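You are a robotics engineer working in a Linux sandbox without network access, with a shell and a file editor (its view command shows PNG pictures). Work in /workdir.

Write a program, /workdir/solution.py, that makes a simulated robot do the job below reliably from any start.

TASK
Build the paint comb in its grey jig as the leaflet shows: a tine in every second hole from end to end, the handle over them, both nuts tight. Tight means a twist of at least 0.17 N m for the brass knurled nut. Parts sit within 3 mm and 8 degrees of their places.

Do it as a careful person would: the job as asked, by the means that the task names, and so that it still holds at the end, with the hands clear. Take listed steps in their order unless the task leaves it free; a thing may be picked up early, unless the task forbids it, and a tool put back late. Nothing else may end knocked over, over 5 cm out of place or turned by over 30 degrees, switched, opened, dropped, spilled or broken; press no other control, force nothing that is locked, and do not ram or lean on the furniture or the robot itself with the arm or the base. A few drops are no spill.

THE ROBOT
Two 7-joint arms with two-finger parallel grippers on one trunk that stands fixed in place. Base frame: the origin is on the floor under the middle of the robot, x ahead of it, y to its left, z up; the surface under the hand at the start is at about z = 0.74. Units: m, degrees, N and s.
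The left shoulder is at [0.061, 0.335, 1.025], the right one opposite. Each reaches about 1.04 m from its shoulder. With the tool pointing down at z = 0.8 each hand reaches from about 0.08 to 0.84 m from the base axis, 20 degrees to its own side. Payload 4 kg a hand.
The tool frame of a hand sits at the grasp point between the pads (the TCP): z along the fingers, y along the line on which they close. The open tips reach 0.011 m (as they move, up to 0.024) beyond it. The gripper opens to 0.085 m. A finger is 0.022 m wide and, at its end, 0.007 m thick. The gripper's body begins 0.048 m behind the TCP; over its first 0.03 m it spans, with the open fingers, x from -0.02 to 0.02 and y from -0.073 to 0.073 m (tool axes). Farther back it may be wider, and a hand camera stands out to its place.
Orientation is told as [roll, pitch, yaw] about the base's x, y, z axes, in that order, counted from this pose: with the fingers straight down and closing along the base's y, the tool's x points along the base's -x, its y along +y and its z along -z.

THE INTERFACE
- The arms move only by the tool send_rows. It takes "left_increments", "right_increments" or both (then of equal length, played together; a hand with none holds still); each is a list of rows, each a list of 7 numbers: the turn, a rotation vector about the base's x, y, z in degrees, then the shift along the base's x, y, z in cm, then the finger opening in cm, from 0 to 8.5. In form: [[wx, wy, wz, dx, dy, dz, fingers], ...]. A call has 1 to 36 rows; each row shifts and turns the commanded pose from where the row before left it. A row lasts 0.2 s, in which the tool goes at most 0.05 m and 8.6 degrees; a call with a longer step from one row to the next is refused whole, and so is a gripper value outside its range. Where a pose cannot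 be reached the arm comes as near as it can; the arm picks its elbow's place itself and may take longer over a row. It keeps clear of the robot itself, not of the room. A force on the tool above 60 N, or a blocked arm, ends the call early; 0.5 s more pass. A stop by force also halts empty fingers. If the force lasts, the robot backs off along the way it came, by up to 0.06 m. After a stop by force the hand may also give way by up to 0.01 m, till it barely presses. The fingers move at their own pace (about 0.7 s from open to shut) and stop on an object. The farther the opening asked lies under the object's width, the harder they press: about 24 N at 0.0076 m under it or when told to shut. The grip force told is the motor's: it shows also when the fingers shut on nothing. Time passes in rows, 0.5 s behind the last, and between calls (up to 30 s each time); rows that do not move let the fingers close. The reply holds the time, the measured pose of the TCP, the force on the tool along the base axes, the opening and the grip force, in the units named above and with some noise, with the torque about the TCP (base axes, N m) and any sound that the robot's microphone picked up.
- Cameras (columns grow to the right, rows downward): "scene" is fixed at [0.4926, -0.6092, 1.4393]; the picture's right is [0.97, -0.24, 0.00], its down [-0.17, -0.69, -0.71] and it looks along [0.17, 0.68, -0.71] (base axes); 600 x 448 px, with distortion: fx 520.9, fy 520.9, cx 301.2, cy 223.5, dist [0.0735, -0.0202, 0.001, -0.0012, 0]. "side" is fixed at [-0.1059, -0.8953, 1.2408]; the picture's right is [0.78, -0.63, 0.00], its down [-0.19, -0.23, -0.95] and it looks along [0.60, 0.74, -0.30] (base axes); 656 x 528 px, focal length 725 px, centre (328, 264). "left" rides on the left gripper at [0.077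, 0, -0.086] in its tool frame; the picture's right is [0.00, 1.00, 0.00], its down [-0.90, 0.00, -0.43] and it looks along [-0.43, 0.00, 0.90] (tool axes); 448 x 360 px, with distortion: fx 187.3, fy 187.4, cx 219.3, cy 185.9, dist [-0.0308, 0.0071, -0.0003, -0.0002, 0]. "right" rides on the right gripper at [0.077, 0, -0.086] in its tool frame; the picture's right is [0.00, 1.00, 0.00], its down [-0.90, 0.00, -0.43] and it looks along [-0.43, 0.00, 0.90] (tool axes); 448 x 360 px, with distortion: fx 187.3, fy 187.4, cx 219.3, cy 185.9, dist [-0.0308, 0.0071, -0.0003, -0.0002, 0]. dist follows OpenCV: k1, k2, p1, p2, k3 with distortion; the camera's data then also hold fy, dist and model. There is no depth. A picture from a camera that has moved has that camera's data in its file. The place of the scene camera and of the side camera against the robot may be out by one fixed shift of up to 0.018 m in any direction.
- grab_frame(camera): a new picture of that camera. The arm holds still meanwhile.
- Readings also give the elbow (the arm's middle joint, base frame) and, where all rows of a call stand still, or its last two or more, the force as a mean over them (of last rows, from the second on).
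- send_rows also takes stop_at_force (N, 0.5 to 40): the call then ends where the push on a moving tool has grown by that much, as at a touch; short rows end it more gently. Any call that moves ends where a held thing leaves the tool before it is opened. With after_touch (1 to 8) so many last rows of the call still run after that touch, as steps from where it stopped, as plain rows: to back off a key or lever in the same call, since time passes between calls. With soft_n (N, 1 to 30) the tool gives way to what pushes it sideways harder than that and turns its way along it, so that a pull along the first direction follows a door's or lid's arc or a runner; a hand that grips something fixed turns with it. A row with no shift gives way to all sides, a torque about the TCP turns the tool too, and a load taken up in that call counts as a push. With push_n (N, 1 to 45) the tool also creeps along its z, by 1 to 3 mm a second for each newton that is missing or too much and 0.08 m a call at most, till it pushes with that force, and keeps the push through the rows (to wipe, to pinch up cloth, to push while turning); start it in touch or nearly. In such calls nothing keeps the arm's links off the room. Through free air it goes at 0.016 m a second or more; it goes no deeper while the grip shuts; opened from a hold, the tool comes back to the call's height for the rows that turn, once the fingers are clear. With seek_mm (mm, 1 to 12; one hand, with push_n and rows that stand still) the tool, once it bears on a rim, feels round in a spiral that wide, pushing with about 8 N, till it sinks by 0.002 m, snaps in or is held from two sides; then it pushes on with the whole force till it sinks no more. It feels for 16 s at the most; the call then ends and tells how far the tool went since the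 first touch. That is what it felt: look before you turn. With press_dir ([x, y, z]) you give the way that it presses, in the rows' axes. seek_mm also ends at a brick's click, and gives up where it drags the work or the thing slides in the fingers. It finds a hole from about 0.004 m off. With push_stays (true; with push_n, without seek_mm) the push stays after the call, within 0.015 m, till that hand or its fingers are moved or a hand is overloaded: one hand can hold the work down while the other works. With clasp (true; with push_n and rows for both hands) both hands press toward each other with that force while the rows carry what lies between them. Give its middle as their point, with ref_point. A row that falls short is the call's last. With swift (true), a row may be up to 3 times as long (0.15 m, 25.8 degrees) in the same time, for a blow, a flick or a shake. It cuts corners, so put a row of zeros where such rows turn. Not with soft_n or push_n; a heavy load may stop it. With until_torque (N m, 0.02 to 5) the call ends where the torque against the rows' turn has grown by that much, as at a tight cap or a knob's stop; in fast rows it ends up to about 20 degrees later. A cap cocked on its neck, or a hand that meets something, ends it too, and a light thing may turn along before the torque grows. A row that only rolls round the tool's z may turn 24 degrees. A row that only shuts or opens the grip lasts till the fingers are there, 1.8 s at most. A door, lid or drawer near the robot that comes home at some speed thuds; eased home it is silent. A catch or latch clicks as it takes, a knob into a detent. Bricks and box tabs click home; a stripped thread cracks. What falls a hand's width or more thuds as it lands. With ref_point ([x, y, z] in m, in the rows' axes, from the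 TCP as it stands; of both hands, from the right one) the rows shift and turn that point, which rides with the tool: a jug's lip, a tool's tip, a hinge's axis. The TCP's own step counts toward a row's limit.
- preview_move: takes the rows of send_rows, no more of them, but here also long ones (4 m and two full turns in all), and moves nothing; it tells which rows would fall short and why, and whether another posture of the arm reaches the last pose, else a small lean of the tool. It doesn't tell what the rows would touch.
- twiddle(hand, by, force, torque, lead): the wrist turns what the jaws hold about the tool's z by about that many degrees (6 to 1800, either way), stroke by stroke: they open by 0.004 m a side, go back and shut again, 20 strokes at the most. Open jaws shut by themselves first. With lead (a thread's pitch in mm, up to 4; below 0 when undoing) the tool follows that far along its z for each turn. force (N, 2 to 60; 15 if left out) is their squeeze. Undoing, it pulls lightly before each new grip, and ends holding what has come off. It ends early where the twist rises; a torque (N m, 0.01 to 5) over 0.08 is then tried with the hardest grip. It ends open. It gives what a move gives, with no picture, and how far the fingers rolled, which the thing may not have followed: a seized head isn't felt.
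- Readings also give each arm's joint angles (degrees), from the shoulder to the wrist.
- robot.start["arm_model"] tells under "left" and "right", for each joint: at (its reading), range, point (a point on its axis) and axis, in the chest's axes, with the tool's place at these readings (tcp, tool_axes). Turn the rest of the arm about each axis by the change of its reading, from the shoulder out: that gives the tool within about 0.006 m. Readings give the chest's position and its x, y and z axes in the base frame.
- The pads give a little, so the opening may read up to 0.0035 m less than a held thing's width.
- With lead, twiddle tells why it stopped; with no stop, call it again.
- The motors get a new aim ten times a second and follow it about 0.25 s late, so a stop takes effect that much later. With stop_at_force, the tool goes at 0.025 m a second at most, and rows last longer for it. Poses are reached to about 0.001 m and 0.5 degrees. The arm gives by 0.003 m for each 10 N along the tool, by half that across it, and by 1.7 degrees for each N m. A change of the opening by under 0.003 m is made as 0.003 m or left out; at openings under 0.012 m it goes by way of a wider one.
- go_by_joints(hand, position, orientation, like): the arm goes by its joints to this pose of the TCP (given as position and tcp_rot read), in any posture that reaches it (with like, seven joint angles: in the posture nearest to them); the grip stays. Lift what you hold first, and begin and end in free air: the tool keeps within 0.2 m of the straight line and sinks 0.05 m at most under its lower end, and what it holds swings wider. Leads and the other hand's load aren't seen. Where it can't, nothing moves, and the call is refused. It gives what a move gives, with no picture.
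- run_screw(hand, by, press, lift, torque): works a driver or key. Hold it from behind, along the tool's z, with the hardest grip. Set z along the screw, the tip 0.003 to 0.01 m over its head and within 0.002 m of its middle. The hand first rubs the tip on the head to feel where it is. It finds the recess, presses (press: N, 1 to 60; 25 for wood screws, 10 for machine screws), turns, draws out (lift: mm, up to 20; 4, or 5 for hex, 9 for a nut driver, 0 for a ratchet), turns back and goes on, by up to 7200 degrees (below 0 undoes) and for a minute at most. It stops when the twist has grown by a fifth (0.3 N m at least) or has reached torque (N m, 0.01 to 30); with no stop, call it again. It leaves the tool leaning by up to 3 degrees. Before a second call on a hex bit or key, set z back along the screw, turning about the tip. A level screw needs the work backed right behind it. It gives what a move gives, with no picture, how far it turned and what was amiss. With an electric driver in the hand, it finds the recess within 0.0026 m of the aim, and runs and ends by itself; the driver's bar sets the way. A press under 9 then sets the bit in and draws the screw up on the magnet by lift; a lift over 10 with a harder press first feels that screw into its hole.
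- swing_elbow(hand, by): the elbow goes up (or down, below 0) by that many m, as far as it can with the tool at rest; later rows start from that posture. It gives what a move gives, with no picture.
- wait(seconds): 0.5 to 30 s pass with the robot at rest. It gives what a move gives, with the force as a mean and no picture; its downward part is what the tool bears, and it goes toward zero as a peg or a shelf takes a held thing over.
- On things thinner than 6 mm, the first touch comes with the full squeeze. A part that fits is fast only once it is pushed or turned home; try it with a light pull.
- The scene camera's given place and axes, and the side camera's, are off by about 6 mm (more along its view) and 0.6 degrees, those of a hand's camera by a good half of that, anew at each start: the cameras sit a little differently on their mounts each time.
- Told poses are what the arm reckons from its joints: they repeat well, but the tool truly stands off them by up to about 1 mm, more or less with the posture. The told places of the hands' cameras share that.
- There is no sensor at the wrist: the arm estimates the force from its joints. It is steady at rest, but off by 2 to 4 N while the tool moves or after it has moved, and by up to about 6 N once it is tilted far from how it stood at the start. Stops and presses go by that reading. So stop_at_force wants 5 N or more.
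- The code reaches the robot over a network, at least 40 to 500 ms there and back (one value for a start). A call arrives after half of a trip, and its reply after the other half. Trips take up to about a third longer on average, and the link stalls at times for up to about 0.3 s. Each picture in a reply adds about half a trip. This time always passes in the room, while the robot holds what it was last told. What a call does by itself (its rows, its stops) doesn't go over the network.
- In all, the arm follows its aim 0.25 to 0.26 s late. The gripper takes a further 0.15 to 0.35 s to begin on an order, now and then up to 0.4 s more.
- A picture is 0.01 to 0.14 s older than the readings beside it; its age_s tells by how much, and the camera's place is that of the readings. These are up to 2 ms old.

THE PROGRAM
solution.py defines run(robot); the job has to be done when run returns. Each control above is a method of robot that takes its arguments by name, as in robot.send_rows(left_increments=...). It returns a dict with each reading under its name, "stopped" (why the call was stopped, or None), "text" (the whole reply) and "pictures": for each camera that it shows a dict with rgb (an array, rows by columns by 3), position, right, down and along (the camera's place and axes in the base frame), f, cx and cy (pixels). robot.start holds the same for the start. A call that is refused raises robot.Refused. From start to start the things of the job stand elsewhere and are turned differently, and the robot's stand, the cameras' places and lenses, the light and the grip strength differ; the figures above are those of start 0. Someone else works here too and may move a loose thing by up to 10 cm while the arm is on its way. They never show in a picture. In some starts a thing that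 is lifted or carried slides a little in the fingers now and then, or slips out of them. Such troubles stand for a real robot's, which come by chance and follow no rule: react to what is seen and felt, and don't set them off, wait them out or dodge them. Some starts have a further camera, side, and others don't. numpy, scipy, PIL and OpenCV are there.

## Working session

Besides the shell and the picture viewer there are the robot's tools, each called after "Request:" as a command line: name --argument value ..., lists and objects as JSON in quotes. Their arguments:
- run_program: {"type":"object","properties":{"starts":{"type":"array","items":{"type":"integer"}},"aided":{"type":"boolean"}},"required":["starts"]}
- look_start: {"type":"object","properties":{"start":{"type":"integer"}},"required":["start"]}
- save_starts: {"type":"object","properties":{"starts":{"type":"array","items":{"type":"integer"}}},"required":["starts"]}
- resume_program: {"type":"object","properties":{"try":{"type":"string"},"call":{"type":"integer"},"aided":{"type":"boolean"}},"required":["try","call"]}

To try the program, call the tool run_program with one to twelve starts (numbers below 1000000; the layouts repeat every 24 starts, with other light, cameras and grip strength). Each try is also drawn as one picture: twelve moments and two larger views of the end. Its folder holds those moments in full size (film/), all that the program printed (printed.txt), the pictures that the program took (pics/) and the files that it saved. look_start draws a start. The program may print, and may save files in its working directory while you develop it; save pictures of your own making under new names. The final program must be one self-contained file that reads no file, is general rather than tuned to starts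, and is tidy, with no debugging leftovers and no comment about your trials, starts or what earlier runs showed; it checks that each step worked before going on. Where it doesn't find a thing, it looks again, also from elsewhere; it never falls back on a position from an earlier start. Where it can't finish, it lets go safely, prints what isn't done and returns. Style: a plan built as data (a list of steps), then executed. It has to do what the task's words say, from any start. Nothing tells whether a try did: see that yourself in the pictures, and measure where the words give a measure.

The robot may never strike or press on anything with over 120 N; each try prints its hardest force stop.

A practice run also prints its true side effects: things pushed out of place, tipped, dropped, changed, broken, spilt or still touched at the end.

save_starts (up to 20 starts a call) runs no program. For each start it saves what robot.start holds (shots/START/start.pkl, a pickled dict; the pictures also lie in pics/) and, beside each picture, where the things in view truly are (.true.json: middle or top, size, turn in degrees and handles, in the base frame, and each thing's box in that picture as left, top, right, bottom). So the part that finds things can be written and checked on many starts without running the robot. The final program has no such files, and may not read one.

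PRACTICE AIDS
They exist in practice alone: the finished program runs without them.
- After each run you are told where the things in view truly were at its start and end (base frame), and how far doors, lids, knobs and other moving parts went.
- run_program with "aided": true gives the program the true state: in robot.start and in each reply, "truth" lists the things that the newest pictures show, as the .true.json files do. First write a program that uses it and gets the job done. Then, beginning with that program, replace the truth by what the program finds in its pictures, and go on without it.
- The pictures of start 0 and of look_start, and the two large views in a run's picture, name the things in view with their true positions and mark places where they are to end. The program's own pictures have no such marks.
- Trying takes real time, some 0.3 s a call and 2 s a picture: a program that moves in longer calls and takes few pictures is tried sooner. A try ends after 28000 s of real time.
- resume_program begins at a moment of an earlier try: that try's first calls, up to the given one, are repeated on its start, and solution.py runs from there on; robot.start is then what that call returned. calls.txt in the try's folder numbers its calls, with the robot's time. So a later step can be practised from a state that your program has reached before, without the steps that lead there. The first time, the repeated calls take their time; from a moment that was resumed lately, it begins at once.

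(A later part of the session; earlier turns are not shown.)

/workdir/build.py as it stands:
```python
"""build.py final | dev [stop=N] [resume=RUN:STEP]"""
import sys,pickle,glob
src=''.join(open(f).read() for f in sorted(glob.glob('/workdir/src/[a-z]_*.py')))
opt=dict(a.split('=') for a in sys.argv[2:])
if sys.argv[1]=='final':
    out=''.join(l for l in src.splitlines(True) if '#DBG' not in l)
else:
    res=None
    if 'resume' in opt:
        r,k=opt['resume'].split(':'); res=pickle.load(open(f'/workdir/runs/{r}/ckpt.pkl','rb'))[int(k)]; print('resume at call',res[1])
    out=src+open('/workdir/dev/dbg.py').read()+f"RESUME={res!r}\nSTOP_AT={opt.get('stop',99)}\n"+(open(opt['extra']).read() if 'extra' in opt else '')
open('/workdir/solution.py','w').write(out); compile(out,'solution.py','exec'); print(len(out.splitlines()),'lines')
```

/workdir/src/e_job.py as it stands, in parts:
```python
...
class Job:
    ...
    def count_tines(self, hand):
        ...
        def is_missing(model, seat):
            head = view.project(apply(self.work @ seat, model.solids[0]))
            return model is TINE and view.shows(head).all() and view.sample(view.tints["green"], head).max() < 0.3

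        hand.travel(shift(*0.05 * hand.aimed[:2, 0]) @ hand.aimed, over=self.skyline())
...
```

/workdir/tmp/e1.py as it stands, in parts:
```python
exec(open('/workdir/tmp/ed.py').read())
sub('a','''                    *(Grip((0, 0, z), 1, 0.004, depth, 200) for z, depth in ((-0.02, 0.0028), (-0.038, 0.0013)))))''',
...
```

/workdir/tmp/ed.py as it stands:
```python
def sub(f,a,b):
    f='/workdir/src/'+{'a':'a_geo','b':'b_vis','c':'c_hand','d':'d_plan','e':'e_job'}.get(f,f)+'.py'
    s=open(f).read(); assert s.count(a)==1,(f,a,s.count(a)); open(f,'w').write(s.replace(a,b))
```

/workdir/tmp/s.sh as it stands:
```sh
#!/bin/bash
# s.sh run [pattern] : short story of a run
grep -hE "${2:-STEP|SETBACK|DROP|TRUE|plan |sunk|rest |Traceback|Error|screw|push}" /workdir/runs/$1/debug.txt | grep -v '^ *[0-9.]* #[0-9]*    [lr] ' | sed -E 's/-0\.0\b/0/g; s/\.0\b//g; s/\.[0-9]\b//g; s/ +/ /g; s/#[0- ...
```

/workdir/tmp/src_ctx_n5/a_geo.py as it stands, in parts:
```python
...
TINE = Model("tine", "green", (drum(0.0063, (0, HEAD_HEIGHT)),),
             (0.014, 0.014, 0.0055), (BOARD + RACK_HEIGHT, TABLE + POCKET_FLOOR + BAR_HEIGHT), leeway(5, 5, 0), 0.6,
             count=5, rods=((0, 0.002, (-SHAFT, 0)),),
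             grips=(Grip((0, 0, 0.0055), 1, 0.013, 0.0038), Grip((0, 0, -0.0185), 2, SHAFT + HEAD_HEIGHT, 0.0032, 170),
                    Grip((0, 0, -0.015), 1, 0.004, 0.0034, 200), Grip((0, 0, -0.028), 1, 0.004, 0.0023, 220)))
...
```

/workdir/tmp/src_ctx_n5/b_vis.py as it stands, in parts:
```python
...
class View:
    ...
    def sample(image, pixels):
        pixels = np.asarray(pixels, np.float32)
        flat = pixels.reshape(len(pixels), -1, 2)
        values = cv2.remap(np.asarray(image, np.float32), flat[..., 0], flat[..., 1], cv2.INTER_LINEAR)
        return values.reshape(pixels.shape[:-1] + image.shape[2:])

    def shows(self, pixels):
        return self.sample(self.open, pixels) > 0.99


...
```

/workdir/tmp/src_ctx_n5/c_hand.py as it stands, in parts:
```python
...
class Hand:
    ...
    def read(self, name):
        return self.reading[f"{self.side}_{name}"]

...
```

Request:
run_program --starts '[4,5,8,13,17,21]' --aided true

```text
start 4: the program ran to its end; ended at 494 s after 251 calls; force stops 0; side effects: none; picture: runs/054_start4/film.png
truly, at the start (base frame, m): grey comb jig middle [0.728, 0.1, 0.77], turned -90.0 degrees; drilled comb bar middle [0.736, 0.282, 0.754], turned 180.0 degrees; green-headed tine middle [0.622, -0.172, 0.78], turned -94.0 degrees; green-headed tine middle [0.672, -0.176, 0.78], turned -94.0 degrees; green-headed tine middle [0.722, -0.18, 0.78], turned -94.0 degrees; green-headed tine middle [0.772, -0.183, 0.78], turned -94.0 degrees; green-headed tine middle [0.822, -0.187, 0.78], turned -94.0 degrees; teal comb handle middle [0.682, 0.517, 0.771], turned -39.0 degrees; brass knurled nut middle [0.666, -0.266, 0.754], turned -94.0 degrees; brass knurled nut middle [0.765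, -0.273, 0.754], turned -94.0 degrees; comb tine board middle [0.719, -0.224, 0.769], turned -94.0 degrees
truly, at the end (base frame, m): grey comb jig middle [0.729, 0.1, 0.772], turned -90.0 degrees; drilled comb bar middle [0.731, 0.1, 0.817], turned 90.0 degrees; green-headed tine middle [0.731, 0.065, 0.791], turned -95.0 degrees; green-headed tine middle [0.731, 0.135, 0.791], turned -108.0 degrees; green-headed tine middle [0.678, 0.183, 0.744], turned 134.0 degrees; green-headed tine middle [0.73, 0.1, 0.791], turned -43.0 degrees; green-headed tine middle [0.731, 0.031, 0.791], turned -46.0 degrees; teal comb handle middle [0.733, 0.1, 0.832], turned -90.0 degrees; brass knurled nut middle [0.665, -0.266, 0.754], turned -94.0 degrees; brass knurled nut middle [0.765, -0.273, 0.754], turned -94.0 degrees; comb bar board middle [0.707, 0.443, 0.744], turned -95.0 degrees
lay the bar in the jig: the bar was laid down for a better grip
lay the bar in the jig: the bar slipped out of the fingers
The comb is built.

start 5: the program ran to its end; ended at 1222 s after 623 calls; force stops 0; side effects: none; picture: runs/054_start5/film.png
truly, at the start (base frame, m): grey comb jig middle [0.668, 0.065, 0.77], turned 166.0 degrees; drilled comb bar middle [0.632, 0.348, 0.772], turned 172.0 degrees; green-headed tine middle [0.578, -0.105, 0.78], turned -90.0 degrees; green-headed tine middle [0.628, -0.105, 0.78], turned -90.0 degrees; green-headed tine middle [0.678, -0.105, 0.78], turned -90.0 degrees; green-headed tine middle [0.728, -0.105, 0.78], turned -90.0 degrees; green-headed tine middle [0.778, -0.105, 0.78], turned -90.0 degrees; teal comb handle middle [0.664, 0.543, 0.771], turned 177.0 degrees; brass knurled nut middle [0.628,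 -0.195, 0.754], turned -90.0 degrees; brass knurled nut middle [0.742, -0.064, 0.754], turned -54.0 degrees; comb tine board middle [0.678, -0.15, 0.769], turned -90.0 degrees
truly, at the end (base frame, m): grey comb jig middle [0.668, 0.065, 0.77], turned 166.0 degrees; drilled comb bar middle [0.668, 0.064, 0.815], turned 166.0 degrees; green-headed tine middle [0.6, 0.081, 0.789], turned -78.0 degrees; green-headed tine middle [0.634, 0.072, 0.789], turned 104.0 degrees; green-headed tine middle [0.669, 0.064, 0.789], turned -120.0 degrees; green-headed tine middle [0.702, 0.055, 0.789], turned 173.0 degrees; green-headed tine middle [0.736, 0.048, 0.789], turned 123.0 degrees; teal comb handle middle [0.668, 0.064, 0.83], turned 166.0 degrees; brass knurled nut middle [0.628, -0.195, 0.754], turned -90.0 degrees; brass knurled nut middle [0.742, -0.064, 0.754], turned -54.0 degrees; comb bar board middle [0.662, 0.449, 0.744], turned -100.0 degrees
put a tine into hole 3: the tine slipped out of the fingers
put a tine into hole 9: the tine slipped out of the fingers
put a tine into hole 9: the tine had to be drawn into the open
put a tine into hole 9: the tine was laid down for a better grip
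set the handle over the tines: a tine has been knocked out of its hole
set the handle over the tines: the fingers did not shut on the tine
set the handle over the tines: the fingers did not shut on the tine
set the handle over the tines: the tine slipped out of the fingers
set the handle over the tines: the tine was laid down for a better grip
set the handle over the tines: the tine was laid down for a better grip
set the handle over the tines: the handle is not where it was seen
set the handle over the tines: the handle slipped out of the fingers
set the handle over the tines: the handle was laid down for a better grip
set the handle over the tines: the handle was laid down for a better grip
set the handle over the tines: no handle was found
The comb is built.

start 8: the program ran to its end; ended at 447 s after 290 calls; force stops 0; side effects: none; picture: runs/054_start8/film.png
truly, at the start (base frame, m): grey comb jig middle [0.684, 0.16, 0.77], turned 21.0 degrees; drilled comb bar middle [0.671, 0.466, 0.772], turned -1.0 degrees; green-headed tine middle [0.575, -0.072, 0.78], turned -93.0 degrees; green-headed tine middle [0.625, -0.075, 0.78], turned -93.0 degrees; green-headed tine middle [0.675, -0.078, 0.78], turned -93.0 degrees; green-headed tine middle [0.725, -0.081, 0.78], turned -93.0 degrees; green-headed tine middle [0.775, -0.084, 0.78], turned -93.0 degrees; teal comb handle middle [0.645, 0.554, 0.771], turned -25.0 degrees; brass knurled nut middle [0.618, -0.146, 0.754], turned -28.0 degrees; brass knurled nut middle [0.729, -0.142, 0.754], turned -115.0 degrees; comb tine board middle [0.672, -0.123, 0.769], turned -93.0 degrees
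truly, at the end (base frame, m): grey comb jig middle [0.684, 0.16, 0.77], turned 21.0 degrees; drilled comb bar middle [0.684, 0.161, 0.815], turned 21.0 degrees; green-headed tine middle [0.749, 0.187, 0.789], turned -21.0 degrees; green-headed tine middle [0.62, 0.135, 0.789], turned -54.0 degrees; green-headed tine middle [0.652, 0.148, 0.789], turned 9.0 degrees; green-headed tine middle [0.685, 0.161, 0.789], turned 116.0 degrees; green-headed tine middle [0.717, 0.174, 0.789], turned -80.0 degrees; teal comb handle middle [0.685, 0.161, 0.83], turned 22.0 degrees; brass knurled nut middle [0.618, -0.146, 0.754], turned -28.0 degrees; brass knurled nut middle [0.729, -0.142, 0.754], turned -115.0 degrees; comb bar board middle [0.672, 0.516, 0.744], turned -91.0 degrees
set the handle over the tines: a tine has been knocked out of its hole
set the handle over the tines: the tine was laid down for a better grip
set the handle over the tines: the tine was laid down for a better grip
The comb is built.

start 13: the program ran to its end; ended at 538 s after 337 calls; force stops 0; side effects: none; picture: runs/054_start13/film.png
truly, at the start (base frame, m): grey comb jig middle [0.628, 0.05, 0.77], turned -90.0 degrees; drilled comb bar middle [0.567, 0.324, 0.772], turned 9.0 degrees; green-headed tine middle [0.529, -0.191, 0.78], turned -92.0 degrees; green-headed tine middle [0.579, -0.192, 0.78], turned -92.0 degrees; green-headed tine middle [0.629, -0.194, 0.78], turned -92.0 degrees; green-headed tine middle [0.679, -0.196, 0.78], turned -92.0 degrees; green-headed tine middle [0.729, -0.197, 0.78], turned -92.0 degrees; teal comb handle middle [0.622, 0.434, 0.771], turned -13.0 degrees; brass knurled nut middle [0.576, -0.282, 0.754], turned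 -92.0 degrees; brass knurled nut middle [0.674, -0.245, 0.754], turned -113.0 degrees; comb tine board middle [0.628, -0.239, 0.769], turned -92.0 degrees
truly, at the end (base frame, m): grey comb jig middle [0.628, 0.05, 0.77], turned -90.0 degrees; drilled comb bar middle [0.628, 0.05, 0.815], turned -90.0 degrees; green-headed tine middle [0.628, 0.015, 0.789], turned -74.0 degrees; green-headed tine middle [0.628, 0.085, 0.789], turned 108.0 degrees; green-headed tine middle [0.628, 0.12, 0.789], turned -34.0 degrees; green-headed tine middle [0.628, 0.05, 0.789], turned -79.0 degrees; green-headed tine middle [0.629, -0.02, 0.789], turned 61.0 degrees; teal comb handle middle [0.629, 0.05, 0.83], turned -90.0 degrees; brass knurled nut middle [0.576, -0.282, 0.754], turned -92.0 degrees; brass knurled nut middle [0.674, -0.246, 0.754], turned -113.0 degrees; comb bar board middle [0.628, 0.35, 0.744], turned -90.0 degrees; comb tine board middle [0.628, -0.239, 0.769], turned -92.0 degrees
set the handle over the tines: a tine has been knocked out of its hole
set the handle over the tines: the tine was laid down for a better grip
set the handle over the tines: the handle slipped out of the fingers
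set the handle over the tines: the fingers did not shut on the handle
The comb is built.

start 17: the program ran to its end; ended at 614 s after 324 calls; force stops 0; side effects: none; picture: runs/054_start17/film.png
truly, at the start (base frame, m): grey comb jig middle [0.628, 0.25, 0.77], turned -90.0 degrees; drilled comb bar middle [0.563, 0.54, 0.772], turned 179.0 degrees; green-headed tine middle [0.552, -0.054, 0.78], turned -88.0 degrees; green-headed tine middle [0.602, -0.052, 0.78], turned -88.0 degrees; green-headed tine middle [0.652, -0.05, 0.78], turned -88.0 degrees; green-headed tine middle [0.702, -0.049, 0.78], turned -88.0 degrees; green-headed tine middle [0.752, -0.047, 0.78], turned -88.0 degrees; teal comb handle middle [0.593, 0.598, 0.771], turned 177.0 degrees; brass knurled nut middle [0.605, -0.142, 0.754], turned -88.0 degrees; brass knurled nut middle [0.705, -0.139, 0.754], turned -88.0 degrees; comb tine board middle [0.653, -0.095, 0.769], turned -88.0 degrees; comb leaflet middle [0.893, 0.26, 0.873], turned -92.0 degrees
truly, at the end (base frame, m): grey comb jig middle [0.628, 0.25, 0.77], turned -90.0 degrees; drilled comb bar middle [0.628, 0.25, 0.815], turned 90.0 degrees; green-headed tine middle [0.628, 0.215, 0.789], turned -75.0 degrees; green-headed tine middle [0.628, 0.285, 0.789], turned -36.0 degrees; green-headed tine middle [0.628, 0.32, 0.789], turned 16.0 degrees; green-headed tine middle [0.627, 0.249, 0.789], turned -44.0 degrees; green-headed tine middle [0.628, 0.18, 0.789], turned -50.0 degrees; teal comb handle middle [0.628, 0.249, 0.83], turned 90.0 degrees; brass knurled nut middle [0.605, -0.142, 0.754], turned -88.0 degrees; brass knurled nut middle [0.705, -0.139, 0.754], turned -88.0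 degrees; comb bar board middle [0.616, 0.567, 0.744], turned -88.0 degrees
put a tine into hole 3: the tine slipped out of the fingers
set the handle over the tines: a tine has been knocked out of its hole
set the handle over the tines: the tine was laid down for a better grip
set the handle over the tines: the handle is not where it was seen
set the handle over the tines: the handle was laid down for a better grip
The comb is built.

start 21: the program ran to its end; ended at 825 s after 482 calls; force stops 0; side effects: none; picture: runs/054_start21/film.png
truly, at the start (base frame, m): grey comb jig middle [0.628, 0.15, 0.77], turned -90.0 degrees; drilled comb bar middle [0.647, 0.327, 0.77], turned -7.0 degrees; green-headed tine middle [0.529, -0.087, 0.78], turned -91.0 degrees; green-headed tine middle [0.579, -0.088, 0.78], turned -91.0 degrees; green-headed tine middle [0.629, -0.089, 0.78], turned -91.0 degrees; green-headed tine middle [0.679, -0.09, 0.78], turned -91.0 degrees; green-headed tine middle [0.729, -0.092, 0.78], turned -91.0 degrees; teal comb handle middle [0.643, 0.574, 0.768], turned -112.0 degrees; brass knurled nut middle [0.582, -0.051, 0.754], turned -94.0 degrees; brass knurled nut middle [0.687, -0.151, 0.754], turned 126.0 degrees; comb bar board middle [0.614, 0.45, 0.744], turned -87.0 degrees; comb tine board middle [0.628, -0.134, 0.769], turned -91.0 degrees
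truly, at the end (base frame, m): grey comb jig middle [0.628, 0.15, 0.77], turned -90.0 degrees; drilled comb bar middle [0.628, 0.15, 0.815], turned -90.0 degrees; green-headed tine middle [0.628, 0.115, 0.789], turned -74.0 degrees; green-headed tine middle [0.628, 0.185, 0.789], turned -16.0 degrees; green-headed tine middle [0.628, 0.22, 0.789], turned -175.0 degrees; green-headed tine middle [0.628, 0.15, 0.789], turned 165.0 degrees; green-headed tine middle [0.628, 0.08, 0.789], turned -15.0 degrees; teal comb handle middle [0.628, 0.15, 0.83], turned 90.0 degrees; brass knurled nut middle [0.582, -0.051, 0.754], turned -94.0 degrees; brass knurled nut middle [0.687, -0.15, 0.754], turned 126.0 degrees; comb bar board middle [0.614, 0.45, 0.744], turned -87.0 degrees
set the handle over the tines: a tine has been knocked out of its hole
set the handle over the tines: the tine was laid down for a better grip
set the handle over the tines: the left arm fell short
set the handle over the tines: the tine has to be gripped anew
The comb is built.
```

```bash
cd /workdir; grep -h " count " runs/054_*/debug.txt; awk '/STEP 9/{p=1} p' runs/054_start4/debug.txt | cut -c1-170 | sed -E 's/ +/ /g' | head -70
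```

```text
 257.1 #164 count [(1.0, 1.0), (1.0, 0.0), (1.0, 1.0), (1.0, 1.0), (1.0, 1.0)]
 506.2 #319 count [(1.0, 1.0), (1.0, 1.0), (1.0, 1.0), (1.0, 1.0), (1.0, 1.0)]
 342.5 #174 count [(1.0, 1.0), (1.0, 1.0), (1.0, 0.0), (1.0, 1.0), (1.0, 1.0)]
 577.6 #307 count [(1.0, 1.0), (1.0, 1.0), (1.0, 1.0), (1.0, 1.0), (1.0, 1.0)]
 390.2 #220 count [(1.0, 1.0), (1.0, 1.0), (1.0, 0.0), (1.0, 1.0), (1.0, 1.0)]
 791.4 #465 count [(1.0, 1.0), (1.0, 1.0), (1.0, 1.0), (1.0, 1.0), (1.0, 1.0)]
 458.2 #234 count [(0.75, 0.0), (1.0, 1.0), (1.0, 1.0), (1.0, 1.0), (1.0, 1.0)]
 489.4 #251 count [(1.0, 1.0), (1.0, 1.0), (1.0, 1.0), (1.0, 1.0), (1.0, 0.0)]
1185.9 #604 count [(1.0, 1.0), (1.0, 1.0), (1.0, 1.0), (1.0, 1.0), (1.0, 1.0)]
 246.5 #167 count [(1.0, 1.0), (1.0, 0.0), (1.0, 1.0), (1.0, 1.0), (1.0, 1.0)]
 417.6 #272 count [(1.0, 1.0), (1.0, 1.0), (1.0, 1.0), (1.0, 1.0), (1.0, 1.0)]
 410.3 #208 STEP 9 knock
 410.3 #208 plan tine (727.0 170.0 808.0|-89.9 0.0 0.0) 8.7 (left, (727.0 170.0 834.5|105.0 0.0 0.0), (0, 0, 0.0055))
 415.9 #209 r 19 (410.8 -479.5 1019.8|-171.4 -0.0 -0.1) e[0.8 0.5 -0.2 0.1 -0.0 -0.1] F [1.04, 0.26, 1.68] Tz -0.06 w 0.0207 0.1 j7 26.2 
 420.2 #210 l 17 (727.0 169.2 879.3|105.1 -0.0 0.2) e[0.0 -0.8 0.3 0.1 -0.0 0.2] F [-2.34, 0.05, 0.13] Tz 0.04 w 0.0269 0.0 j7 59.4 
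 420.2 #211 view 59
 420.2 #211 sighted tine (727.5 169.9 808.0|105.0 0.0 0.0) 1.0 off (-0.2 -0.4 0.0|0.0 0.0 0.0)
 422.2 #212 l 3 (726.2 169.6 869.8|105.1 -0.0 0.2) e[-0.8 -0.4 0.8 0.1 -0.0 0.2] F [0.39, -0.27, 1.61] Tz 0.08 w 0.0269 0.1 j7 59.3 
 423.6 #213 l 3 (727.3 169.2 869.5|105.1 -0.0 0.2) e[0.3 -0.8 0.5 0.1 -0.0 0.2] F [-1.31, 0.83, 0.74] Tz 0.01 w 0.0269 0.1 j7 59.3 
 425.1 #214 l 3 (727.6 170.5 869.6|105.1 -0.0 0.2) e[0.6 0.5 0.6 0.1 -0.0 0.2] F [-0.1, -0.59, 0.41] Tz -0.1 w 0.0269 0.0 j7 59.4 
 427.7 #215 l 9 (727.9 170.3 834.2|105.1 0.1 0.2) e[0.9 0.3 0.2 0.1 0.1 0.2] F [0.1, 1.9, -0.5] Tz -0.05 w 0.0269 0.0 j7 59.2 6 
 427.7 #216 view 60
 427.7 #216 sighted tine (727.1 170.0 808.0|105.0 0.0 0.0) 1.0 off (0.1 0.4 0.0|0.0 0.0 0.0)
 429.7 #217 l 1 (727.9 170.3 834.3|105.1 -0.0 0.2) e[0.9 0.3 0.3 0.1 -0.0 0.2] F [-0.21, 1.31, -0.71] Tz -0.08 w 0.0129 17.6 j7 59.2 
 431.6 #218 l 5 (727.3 170.3 890.3|105.1 0.1 0.2) e[0.3 0.3 0.3 0.1 0.1 0.2] F [0.6, 2.2, -0.6] Tz -0.09 w 0.0129 17.5 j7 59.6 
 433.7 #219 l 6 (667.2 170.4 890.1|105.1 -0.0 0.2) e[0.2 0.4 0.1 0.1 -0.0 0.2] F [-0.63, 0.86, -0.25] Tz 0.02 w 0.0129 17.9 j7 56.7 
 435.3 #220 l 4 (667.3 170.1 840.5|105.1 -0.0 0.2) e[0.3 0.1 0.5 0.1 -0.0 0.2] F [-0.04, 0.67, 0.58] Tz -0.08 w 0.0129 17.7 j7 56.3 
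 437.0 #221 l 1 (667.4 170.1 840.4|105.1 -0.0 0.2) e[0.4 0.1 0.4 0.1 -0.0 0.2] F [0.17, 1.46, 0.3] Tz -0.08 w 0.0428 0.0 j7 56.3 
 438.6 #222 l 4 (667.6 170.8 900.4|105.1 -0.0 0.2) e[0.6 0.8 0.4 0.1 -0.0 0.2] F [-1.7, -0.3, -0.1] Tz 0.02 w 0.0428 0.0 j7 56.8 
 438.6 #222 KNOCKED 1
 438.6 #222 STEP 10 set the handle over the tines
 438.6 #222 plan handle (682.3 516.4 749.1|140.8 -0.2 0.0) 16.2 (left, (679.8 518.4 798.3|140.8 -10.0 0.0), (0, 0, 0.0316))
 442.3 #223 l 14 (670.7 527.2 868.8|141.0 -10.2 0.2) e[0.7 1.2 -0.2 0.0 -0.2 0.2] F [-0.1, -0.39, 0.9] Tz -0.01 w 0.0316 0.0 j7 62.6 
 442.3 #224 view 61
 442.3 #224 sighted handle (682.2 516.3 749.6|140.9 -0.2 0.0) 1.0 off (-0.1 0.2 0.5|0.1 -0.0 -0.0)
 444.3 #225 l 3 (674.9 523.1 833.2|141.0 -10.2 0.2) e[-0.1 1.1 0.2 0.0 -0.2 0.2] F [-0.27, 0.1, -0.53] Tz 0.02 w 0.0316 0.1 j7 63.7 
 445.8 #226 l 3 (675.3 522.2 833.3|141.0 -10.2 0.2) e[0.3 0.2 0.3 0.0 -0.2 0.2] F [-0.28, -0.03, -1.02] Tz 0.02 w 0.0316 0.0 j7 63.6 
 448.4 #227 l 9 (680.4 518.2 798.9|141.0 -10.2 0.3) e[0.4 0.2 -0.1 0.0 -0.2 0.3] F [1.2, 0.9, 1.4] Tz -0.04 w 0.0316 0.1 j7 63.6 6 
 448.4 #228 view 62
 448.4 #228 sighted handle (681.7 516.2 750.1|140.8 -0.2 0.0) 1.0 off (0.3 0.3 0.5|-0.0 -0.0 0.0)
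 450.6 #229 l 1 (680.6 518.5 799.4|141.0 -10.2 0.2) e[0.6 0.5 0.4 0.0 -0.2 0.2] F [1.74, 0.87, 1.43] Tz -0.04 w 0.018 21.8 j7 63.6 
 452.1 #230 l 3 (680.5 518.5 834.9|141.0 -10.2 0.2) e[0.5 0.5 0.9 0.0 -0.2 0.2] F [-1.0, 1.2, -1.2] Tz -0.11 w 0.018 21.7 j7 62.9 
 455.9 #231 l 15 (687.0 102.6 918.7|90.0 -10.3 0.2) e[0.0 0.6 0.7 0.0 -0.3 0.2] F [0.59, 0.06, -0.45] Tz -0.16 w 0.018 21.9 j7 70.7 
 455.9 #232 view 63
 455.9 #232 held handle (-0.3 0.4 -5.2|0.0 -0.7 -0.0) 1.0 abs (7.1 0.4 -54.1|0.0 9.3 -0.0)
 455.9 #232 work (731.1 99.6 792.0|-89.6 0.0 0.0) 0.81 0.95 (0.4 4.0 0.0|0.3 0.0 0.0)
 458.2 #233 l 4 (687.1 151.4 918.6|90.1 -10.3 0.2) e[0.1 0.4 0.6 0.1 -0.3 0.2] F [-0.47, 1.5, -0.74] Tz -0.02 w 0.018 21.8 j7 74.6 
 458.2 #234 view 64
 458.2 #234 held handle (-0.5 0.2 -0.1|-0.1 0.1 0.0) 1.0 abs (6.6 0.7 -54.3|-0.1 9.4 0.0)
 458.2 #234 count [(0.75, 0.0), (1.0, 1.0), (1.0, 1.0), (1.0, 1.0), (1.0, 1.0)]
 460.5 #235 l 4 (732.5 102.2 902.6|90.5 -9.7 0.1) e[0.5 0.2 0.6 0.0 -0.2 0.1] F [0.31, 1.4, 0.36] Tz -0.14 w 0.018 21.7 j7 71.8 
 460.5 #236 view 65
 460.5 #236 held handle (0.6 0.1 0.4|0.1 -0.4 -0.0) 1.0 abs (7.2 0.8 -53.8|-0.0 9.0 0.0)
 462.5 #237 l 3 (732.5 101.1 901.5|90.5 -9.0 0.0) e[0.5 0.1 1.5 0.0 0.0 0.0] F [0.37, 1.04, -0.02] Tz -0.12 w 0.018 22.2 j7 71.5 
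 462.5 #237 aim handle 0 off (0.2 -0.7 39.2|0.1 -0.0 0.0)
 464.9 #238 l 8 (732.2 101.2 888.2|90.5 -9.1 0.1) e[0.2 0.2 0.2 0.0 -0.1 0.1] F [1.8, 0.1, 1.4] Tz -0.15 w 0.018 21.7 j7 71.6 6 
 467.0 #239 l 6 (732.1 101.1 866.9|90.3 -9.1 0.1) e[0.1 0.1 0.9 -0.2 -0.1 0.1] F [-0.1, 0.6, -0.4] Tz -0.08 w 0.018 22.1 j7 71.9 8 
 468.9 #240 l 6 (732.4 101.6 865.0|90.5 -9.2 0.1) e[0.4 0.6 11.0 0.0 -0.2 0.1] F [-2.1, 0.4, 2.0] Tz 0.05 w 0.018 21.9 j7 71.9 8 ["stopped in row 5 (left hand): the f
 470.9 #241 l 6 (732.4 101.6 864.9|90.5 -9.1 0.1) e[0.4 0.6 10.9 0.0 -0.1 0.1] F [-1.1, 0.6, 2.7] Tz 0.07 w 0.018 21.9 j7 71.8 8 ["stopped in row 6 (left hand): the f
 470.9 #241 sunk handle 2.6
 471.9 #242 l 1 (732.3 101.5 865.3|90.5 -9.0 0.0) e[0.3 -0.5 -0.7 0.0 0.0 0.0] F [-0.9, 0.2, 1.7] Tz 0.07 w 0.018 21.7 j7 71.8 
 473.4 #243 l 1 (732.5 101.8 865.8|90.5 -9.0 0.0) e[0.5 -0.2 -0.2 0.0 0.0 0.0] F [-0.99, 0.18, 2.18] Tz 0.07 w 0.0265 0.1 j7 71.8 
 474.6 #244 l 2 (731.9 101.2 896.5|90.5 -9.0 0.0) e[-0.1 -0.8 0.5 0.0 0.0 0.0] F [-0.3, 1.2, 0.3] Tz -0.11 w 0.0265 0.0 j7 71.5 
 478.1 #245 l 13 (681.8 98.5 949.7|-179.6 -0.2 0.0) e[0.8 -0.5 -0.3 -0.1 -0.2 0.0] F [-0.21, -0.36, 1.24] Tz 0.07 w 0.0265 0.1 j7 -19.5 
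 478.1 #246 view 66
 478.1 #246 work (727.6 99.0 792.0|-90.0 0.0 0.0) 0.77 0.0 (0.6 -3.5 0.0|-0.5 0.0 0.0)
 482.9 #247 l 17 (699.8 166.9 889.4|-64.7 -0.1 0.1) e[0.8 -0.1 -0.6 -0.2 -0.1 0.1] F [-0.32, 0.65, 1.67] Tz 0.09 w 0.0853 0.0 j7 -120.9 
 482.9 #248 view 67
 489.1 #249 l 24 (702.1 58.9 889.1|115.4 -0.1 0.0) e[1.1 -0.1 -0.9 -0.1 -0.1 0.0] F [-0.57, 1.04, 0.81] Tz 0.01 w 0.0853 0.0 j7 40.5 
 489.1 #250 view 68
 489.1 #250 sits handle (1.3 1.2 3.4|-0.3 -0.0 -0.0) 0.95
 493.8 #251 l 16 (411.3 479.3 1019.6|161.4 -0.2 0.2) e[1.3 -0.7 -0.4 -0.1 -0.2 0.2] F [-0.54, 0.09, -0.01] Tz -0.04 w 0.0853 0.1 j7 43.8 
```

```bash
cd /workdir && python - <<'E'
exec(open('/workdir/tmp/ed.py').read())
sub('e','''            return model is TINE and view.shows(head).all() and view.sample(view.tints["green"], head).max() < 0.3
''','''            shown = view.shows(head)
            return model is TINE and shown.mean() > 0.4 and view.sample(view.tints["green"], head)[shown].max() < 0.3
''')
E
bash tmp/s.sh 054_start5 "STEP|SETBACK|plan |sunk|rest |sits|stock|drag" 130 | awk '/STEP 10/{p=1} p'; echo; bash tmp/s.sh 054_start21 "STEP|SETBACK|plan |sunk|rest |sits|stock|drag|preview" 170 | awk '/STEP 10/{p=1} p'; python build.py dev
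```

```text
 469 STEP 10 set the handle over the tines
 469 plan handle (662 542 749|177 -0 0) 1 (left, (662 542 797|177 0 0))
 489 SETBACK set the handle over the tines a tine has been knocked out of its hole 
 493 rest (400 61 740|90 0 0) (400 60 786|89 0 0)
 516 stock handle [(400 61 740|-89 0 0)] 
 531 stock tine [(752 108 746|-102 84 0)] vague
 546 stock tine [(752 108 746|-102 84 0)] 
 546 plan tine (752 108 746|-102 84 0) relay 320 (left, (753 120 769|92 -35 0))
 568 !! the fingers did not shut on the tine 
 585 stock tine [(752 108 746|-113 84 0)] 
 585 plan tine (752 108 746|-113 84 0) relay 360 (left, (754 117 770|-83 25 0))
 603 !! the fingers did not shut on the tine 
 618 stock tine [(753 108 746|-109 84 0)] 
 618 plan tine (753 108 746|-109 84 0) relay 347 (left, (756 119 769|86 -35 0))
 633 !! the tine slipped 
 650 stock tine [(753 108 746|-116 84 0)] 
 650 plan tine (753 108 746|-116 84 0) relay 363 (left, (754 127 763|94 -65 0))
 681 rest (405 -75 780|-150 34 -0) (408 -83 804|90 0 0)
 689 !! the tine was laid down for a better grip 
 710 stock tine [(415 -53 746|84 84 0)] 
 710 plan tine (415 -53 746|84 84 0) inf None
 710 plan tine (415 -53 746|84 84 0) relay 346 (right, (416 -62 770|-65 -25 0))
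 737 rest (394 193 763|56 63 0) (392 194 790|-90 0 0)
 744 !! the tine was laid down for a better grip 
 766 stock tine [(373 229 746|-146 84 0)] 
 766 plan tine (373 229 746|-146 84 0) 79 (left, (383 235 769|-146 35 0))
 810 sunk tine 0
 815 sits tine (-0 0 0|0 0 0) 1
 815 plan handle (400 61 740|-89 0 0) 1 (left, (400 61 788|90 0 0))
 820 !! the handle is not where it was seen 
 837 stock handle [(473 121 740|90 0 0)] 
 837 plan handle (473 121 740|90 0 0) 2 (left, (473 121 788|90 0 0))
 856 !! the handle slipped 
 872 stock handle [(447 121 757|-92 0 100)] 
 872 plan handle (447 121 757|-92 0 100) inf None
 872 plan handle (447 121 757|-92 0 100) relay 66 (left, (416 122 772|87 0 -10))
 897 rest (408 -6 746|-90 0 30) (413 -6 781|89 0 60)
 913 !! the handle was laid down for a better grip 
 922 stock handle [(371 -10 757|89 0 -100)] 
 922 plan handle (371 -10 757|89 0 -100) inf None
 922 plan handle (371 -10 757|89 0 -100) relay 65 (left, (340 -9 772|89 0 -10))
 942 rest (408 -6 746|90 0 -30) (410 -7 780|90 0 60)
 959 !! the handle was laid down for a better grip 
 968 stock handle [] 
 983 stock handle [] 
1006 stock handle [] 
1025 stock handle [] 
1041 stock handle [] 
1062 stock handle [] 
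1080 stock handle [] 
1098 stock handle [] 
1113 stock handle [] 
1113 !! no handle was found 
1129 stock handle [] 
1145 stock handle [] 
1163 stock handle [(408 -3 740|91 -0 0)] 
1163 plan handle (408 -3 740|91 -0 0) 1 (left, (408 -3 788|91 0 0))
1201 sunk handle 1
1217 sits handle (0 0 0|0 0 0) 0.89

 288 STEP 10 set the handle over the tines
 303 stock handle [] 
 319 stock handle [] 
 335 stock handle [] 
 350 stock handle [] 
 366 stock handle [(643 574 745|-112 2 0)] 
 366 plan handle (643 574 745|-112 2 0) 4 (left, (644 575 793|-112 0 0))
 390 SETBACK set the handle over the tines a tine has been knocked out of its hole 
 393 rest (432 151 740|135 0 0) (433 149 785|135 -0 0)
 415 stock handle [(435 149 739|135 0 0)] 
 429 stock tine [(568 154 788|104 3 0)] 
 429 preview left (398 42 804|87 64 -0) every row is in reach
 429 preview left (399 42 798|88 61 -0) every row is in reach
 429 preview left (398 -27 792|87 58 -0) every row is in reach
 429 preview left (400 -27 787|90 56 0) every row is in reach
 429 preview left (400 329 759|90 -66 0) every row is in reach
 429 preview left (398 329 758|92 -70 -0) every row is in reach
 429 preview left (401 329 758|87 -70 0) every row is in reach
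 429 plan tine (568 154 788|104 3 0) relay 85 (left, (570 154 816|-151 15 0))
 458 rest (400 301 753|90 -84 0) (401 329 759|87 -68 0)
 465 !! the tine was laid down for a better grip 
 482 stock tine [(401 302 746|-93 84 0)] 
 482 preview left (628 173 834|-90 49 0) every row is in reach
 482 preview left (628 129 835|89 44 0) every row is in reach
 482 preview left (401 315 769|87 -40 0) left hand would fall short: row 9, 10, 11, 12, 13 (row 9: joint 4 at its end (1 is at the shoulder); short by 0.006 m and 8 degre
 482 preview left (628 130 837|89 39 0) every row is in reach
 482 preview left (628 131 838|89 34 0) every row is in reach
 482 preview left (606 151 834|179 -49 0) every row is in reach
 482 preview left (628 132 839|89 29 0) every row is in reach
 482 preview left (402 320 766|87 -55 0) left hand would fall short: row 8, 9, 10, 11, 12, 13, 14, 15, 16 (row 8: joint 4 at its end (1 is at the shoulder); short by 0.00
 482 preview left (628 134 840|89 24 0) every row is in reach
 482 preview left (632 136 841|104 19 0) every row is in reach
 482 plan tine (401 302 746|-93 84 0) 72 (left, (402 322 761|87 -70 0))
 495 !! the left arm fell short 
 510 stock tine [(401 302 746|-92 84 0)] 
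 510 plan tine (401 302 746|-92 84 0) 78 (left, (401 314 769|87 -35 0))
 548 sunk tine 37
 554 sunk tine 36
 560 sunk tine 35
 566 sunk tine 36
 572 sunk tine 36
 578 sunk tine 35
 584 sunk tine 35
 590 sunk tine 35
 597 sunk tine 36
 603 sunk tine 35
 611 sunk tine 35
 631 sunk tine 29
 640 sunk tine 36
 648 sunk tine 35
 655 sunk tine 35
 661 sunk tine 36
 669 sunk tine 35
 672 sunk tine 39
 680 sunk tine 35
 686 sunk tine 34
 692 sunk tine 34
 700 sunk tine 33
 708 rest (400 21 746|90 -84 0) (400 23 770|90 -35 0)
 714 !! the tine has to be gripped anew 
 730 stock tine [(399 4 746|-88 84 0)] 
 730 preview left (398 18 769|92 -40 0) every row is in reach
 730 plan tine (399 4 746|-88 84 0) 63 (left, (398 18 769|92 -40 0))
 763 sunk tine 35
 770 sunk tine -0
 774 sits tine (-0 0 0|0 0 0) 1
 774 plan handle (435 149 739|135 0 0) 3 (left, (435 149 787|135 0 0))
 802 sunk handle 1
 820 sits handle (1 -0 -1|-0 -0 0) 0.82
1911 lines
```

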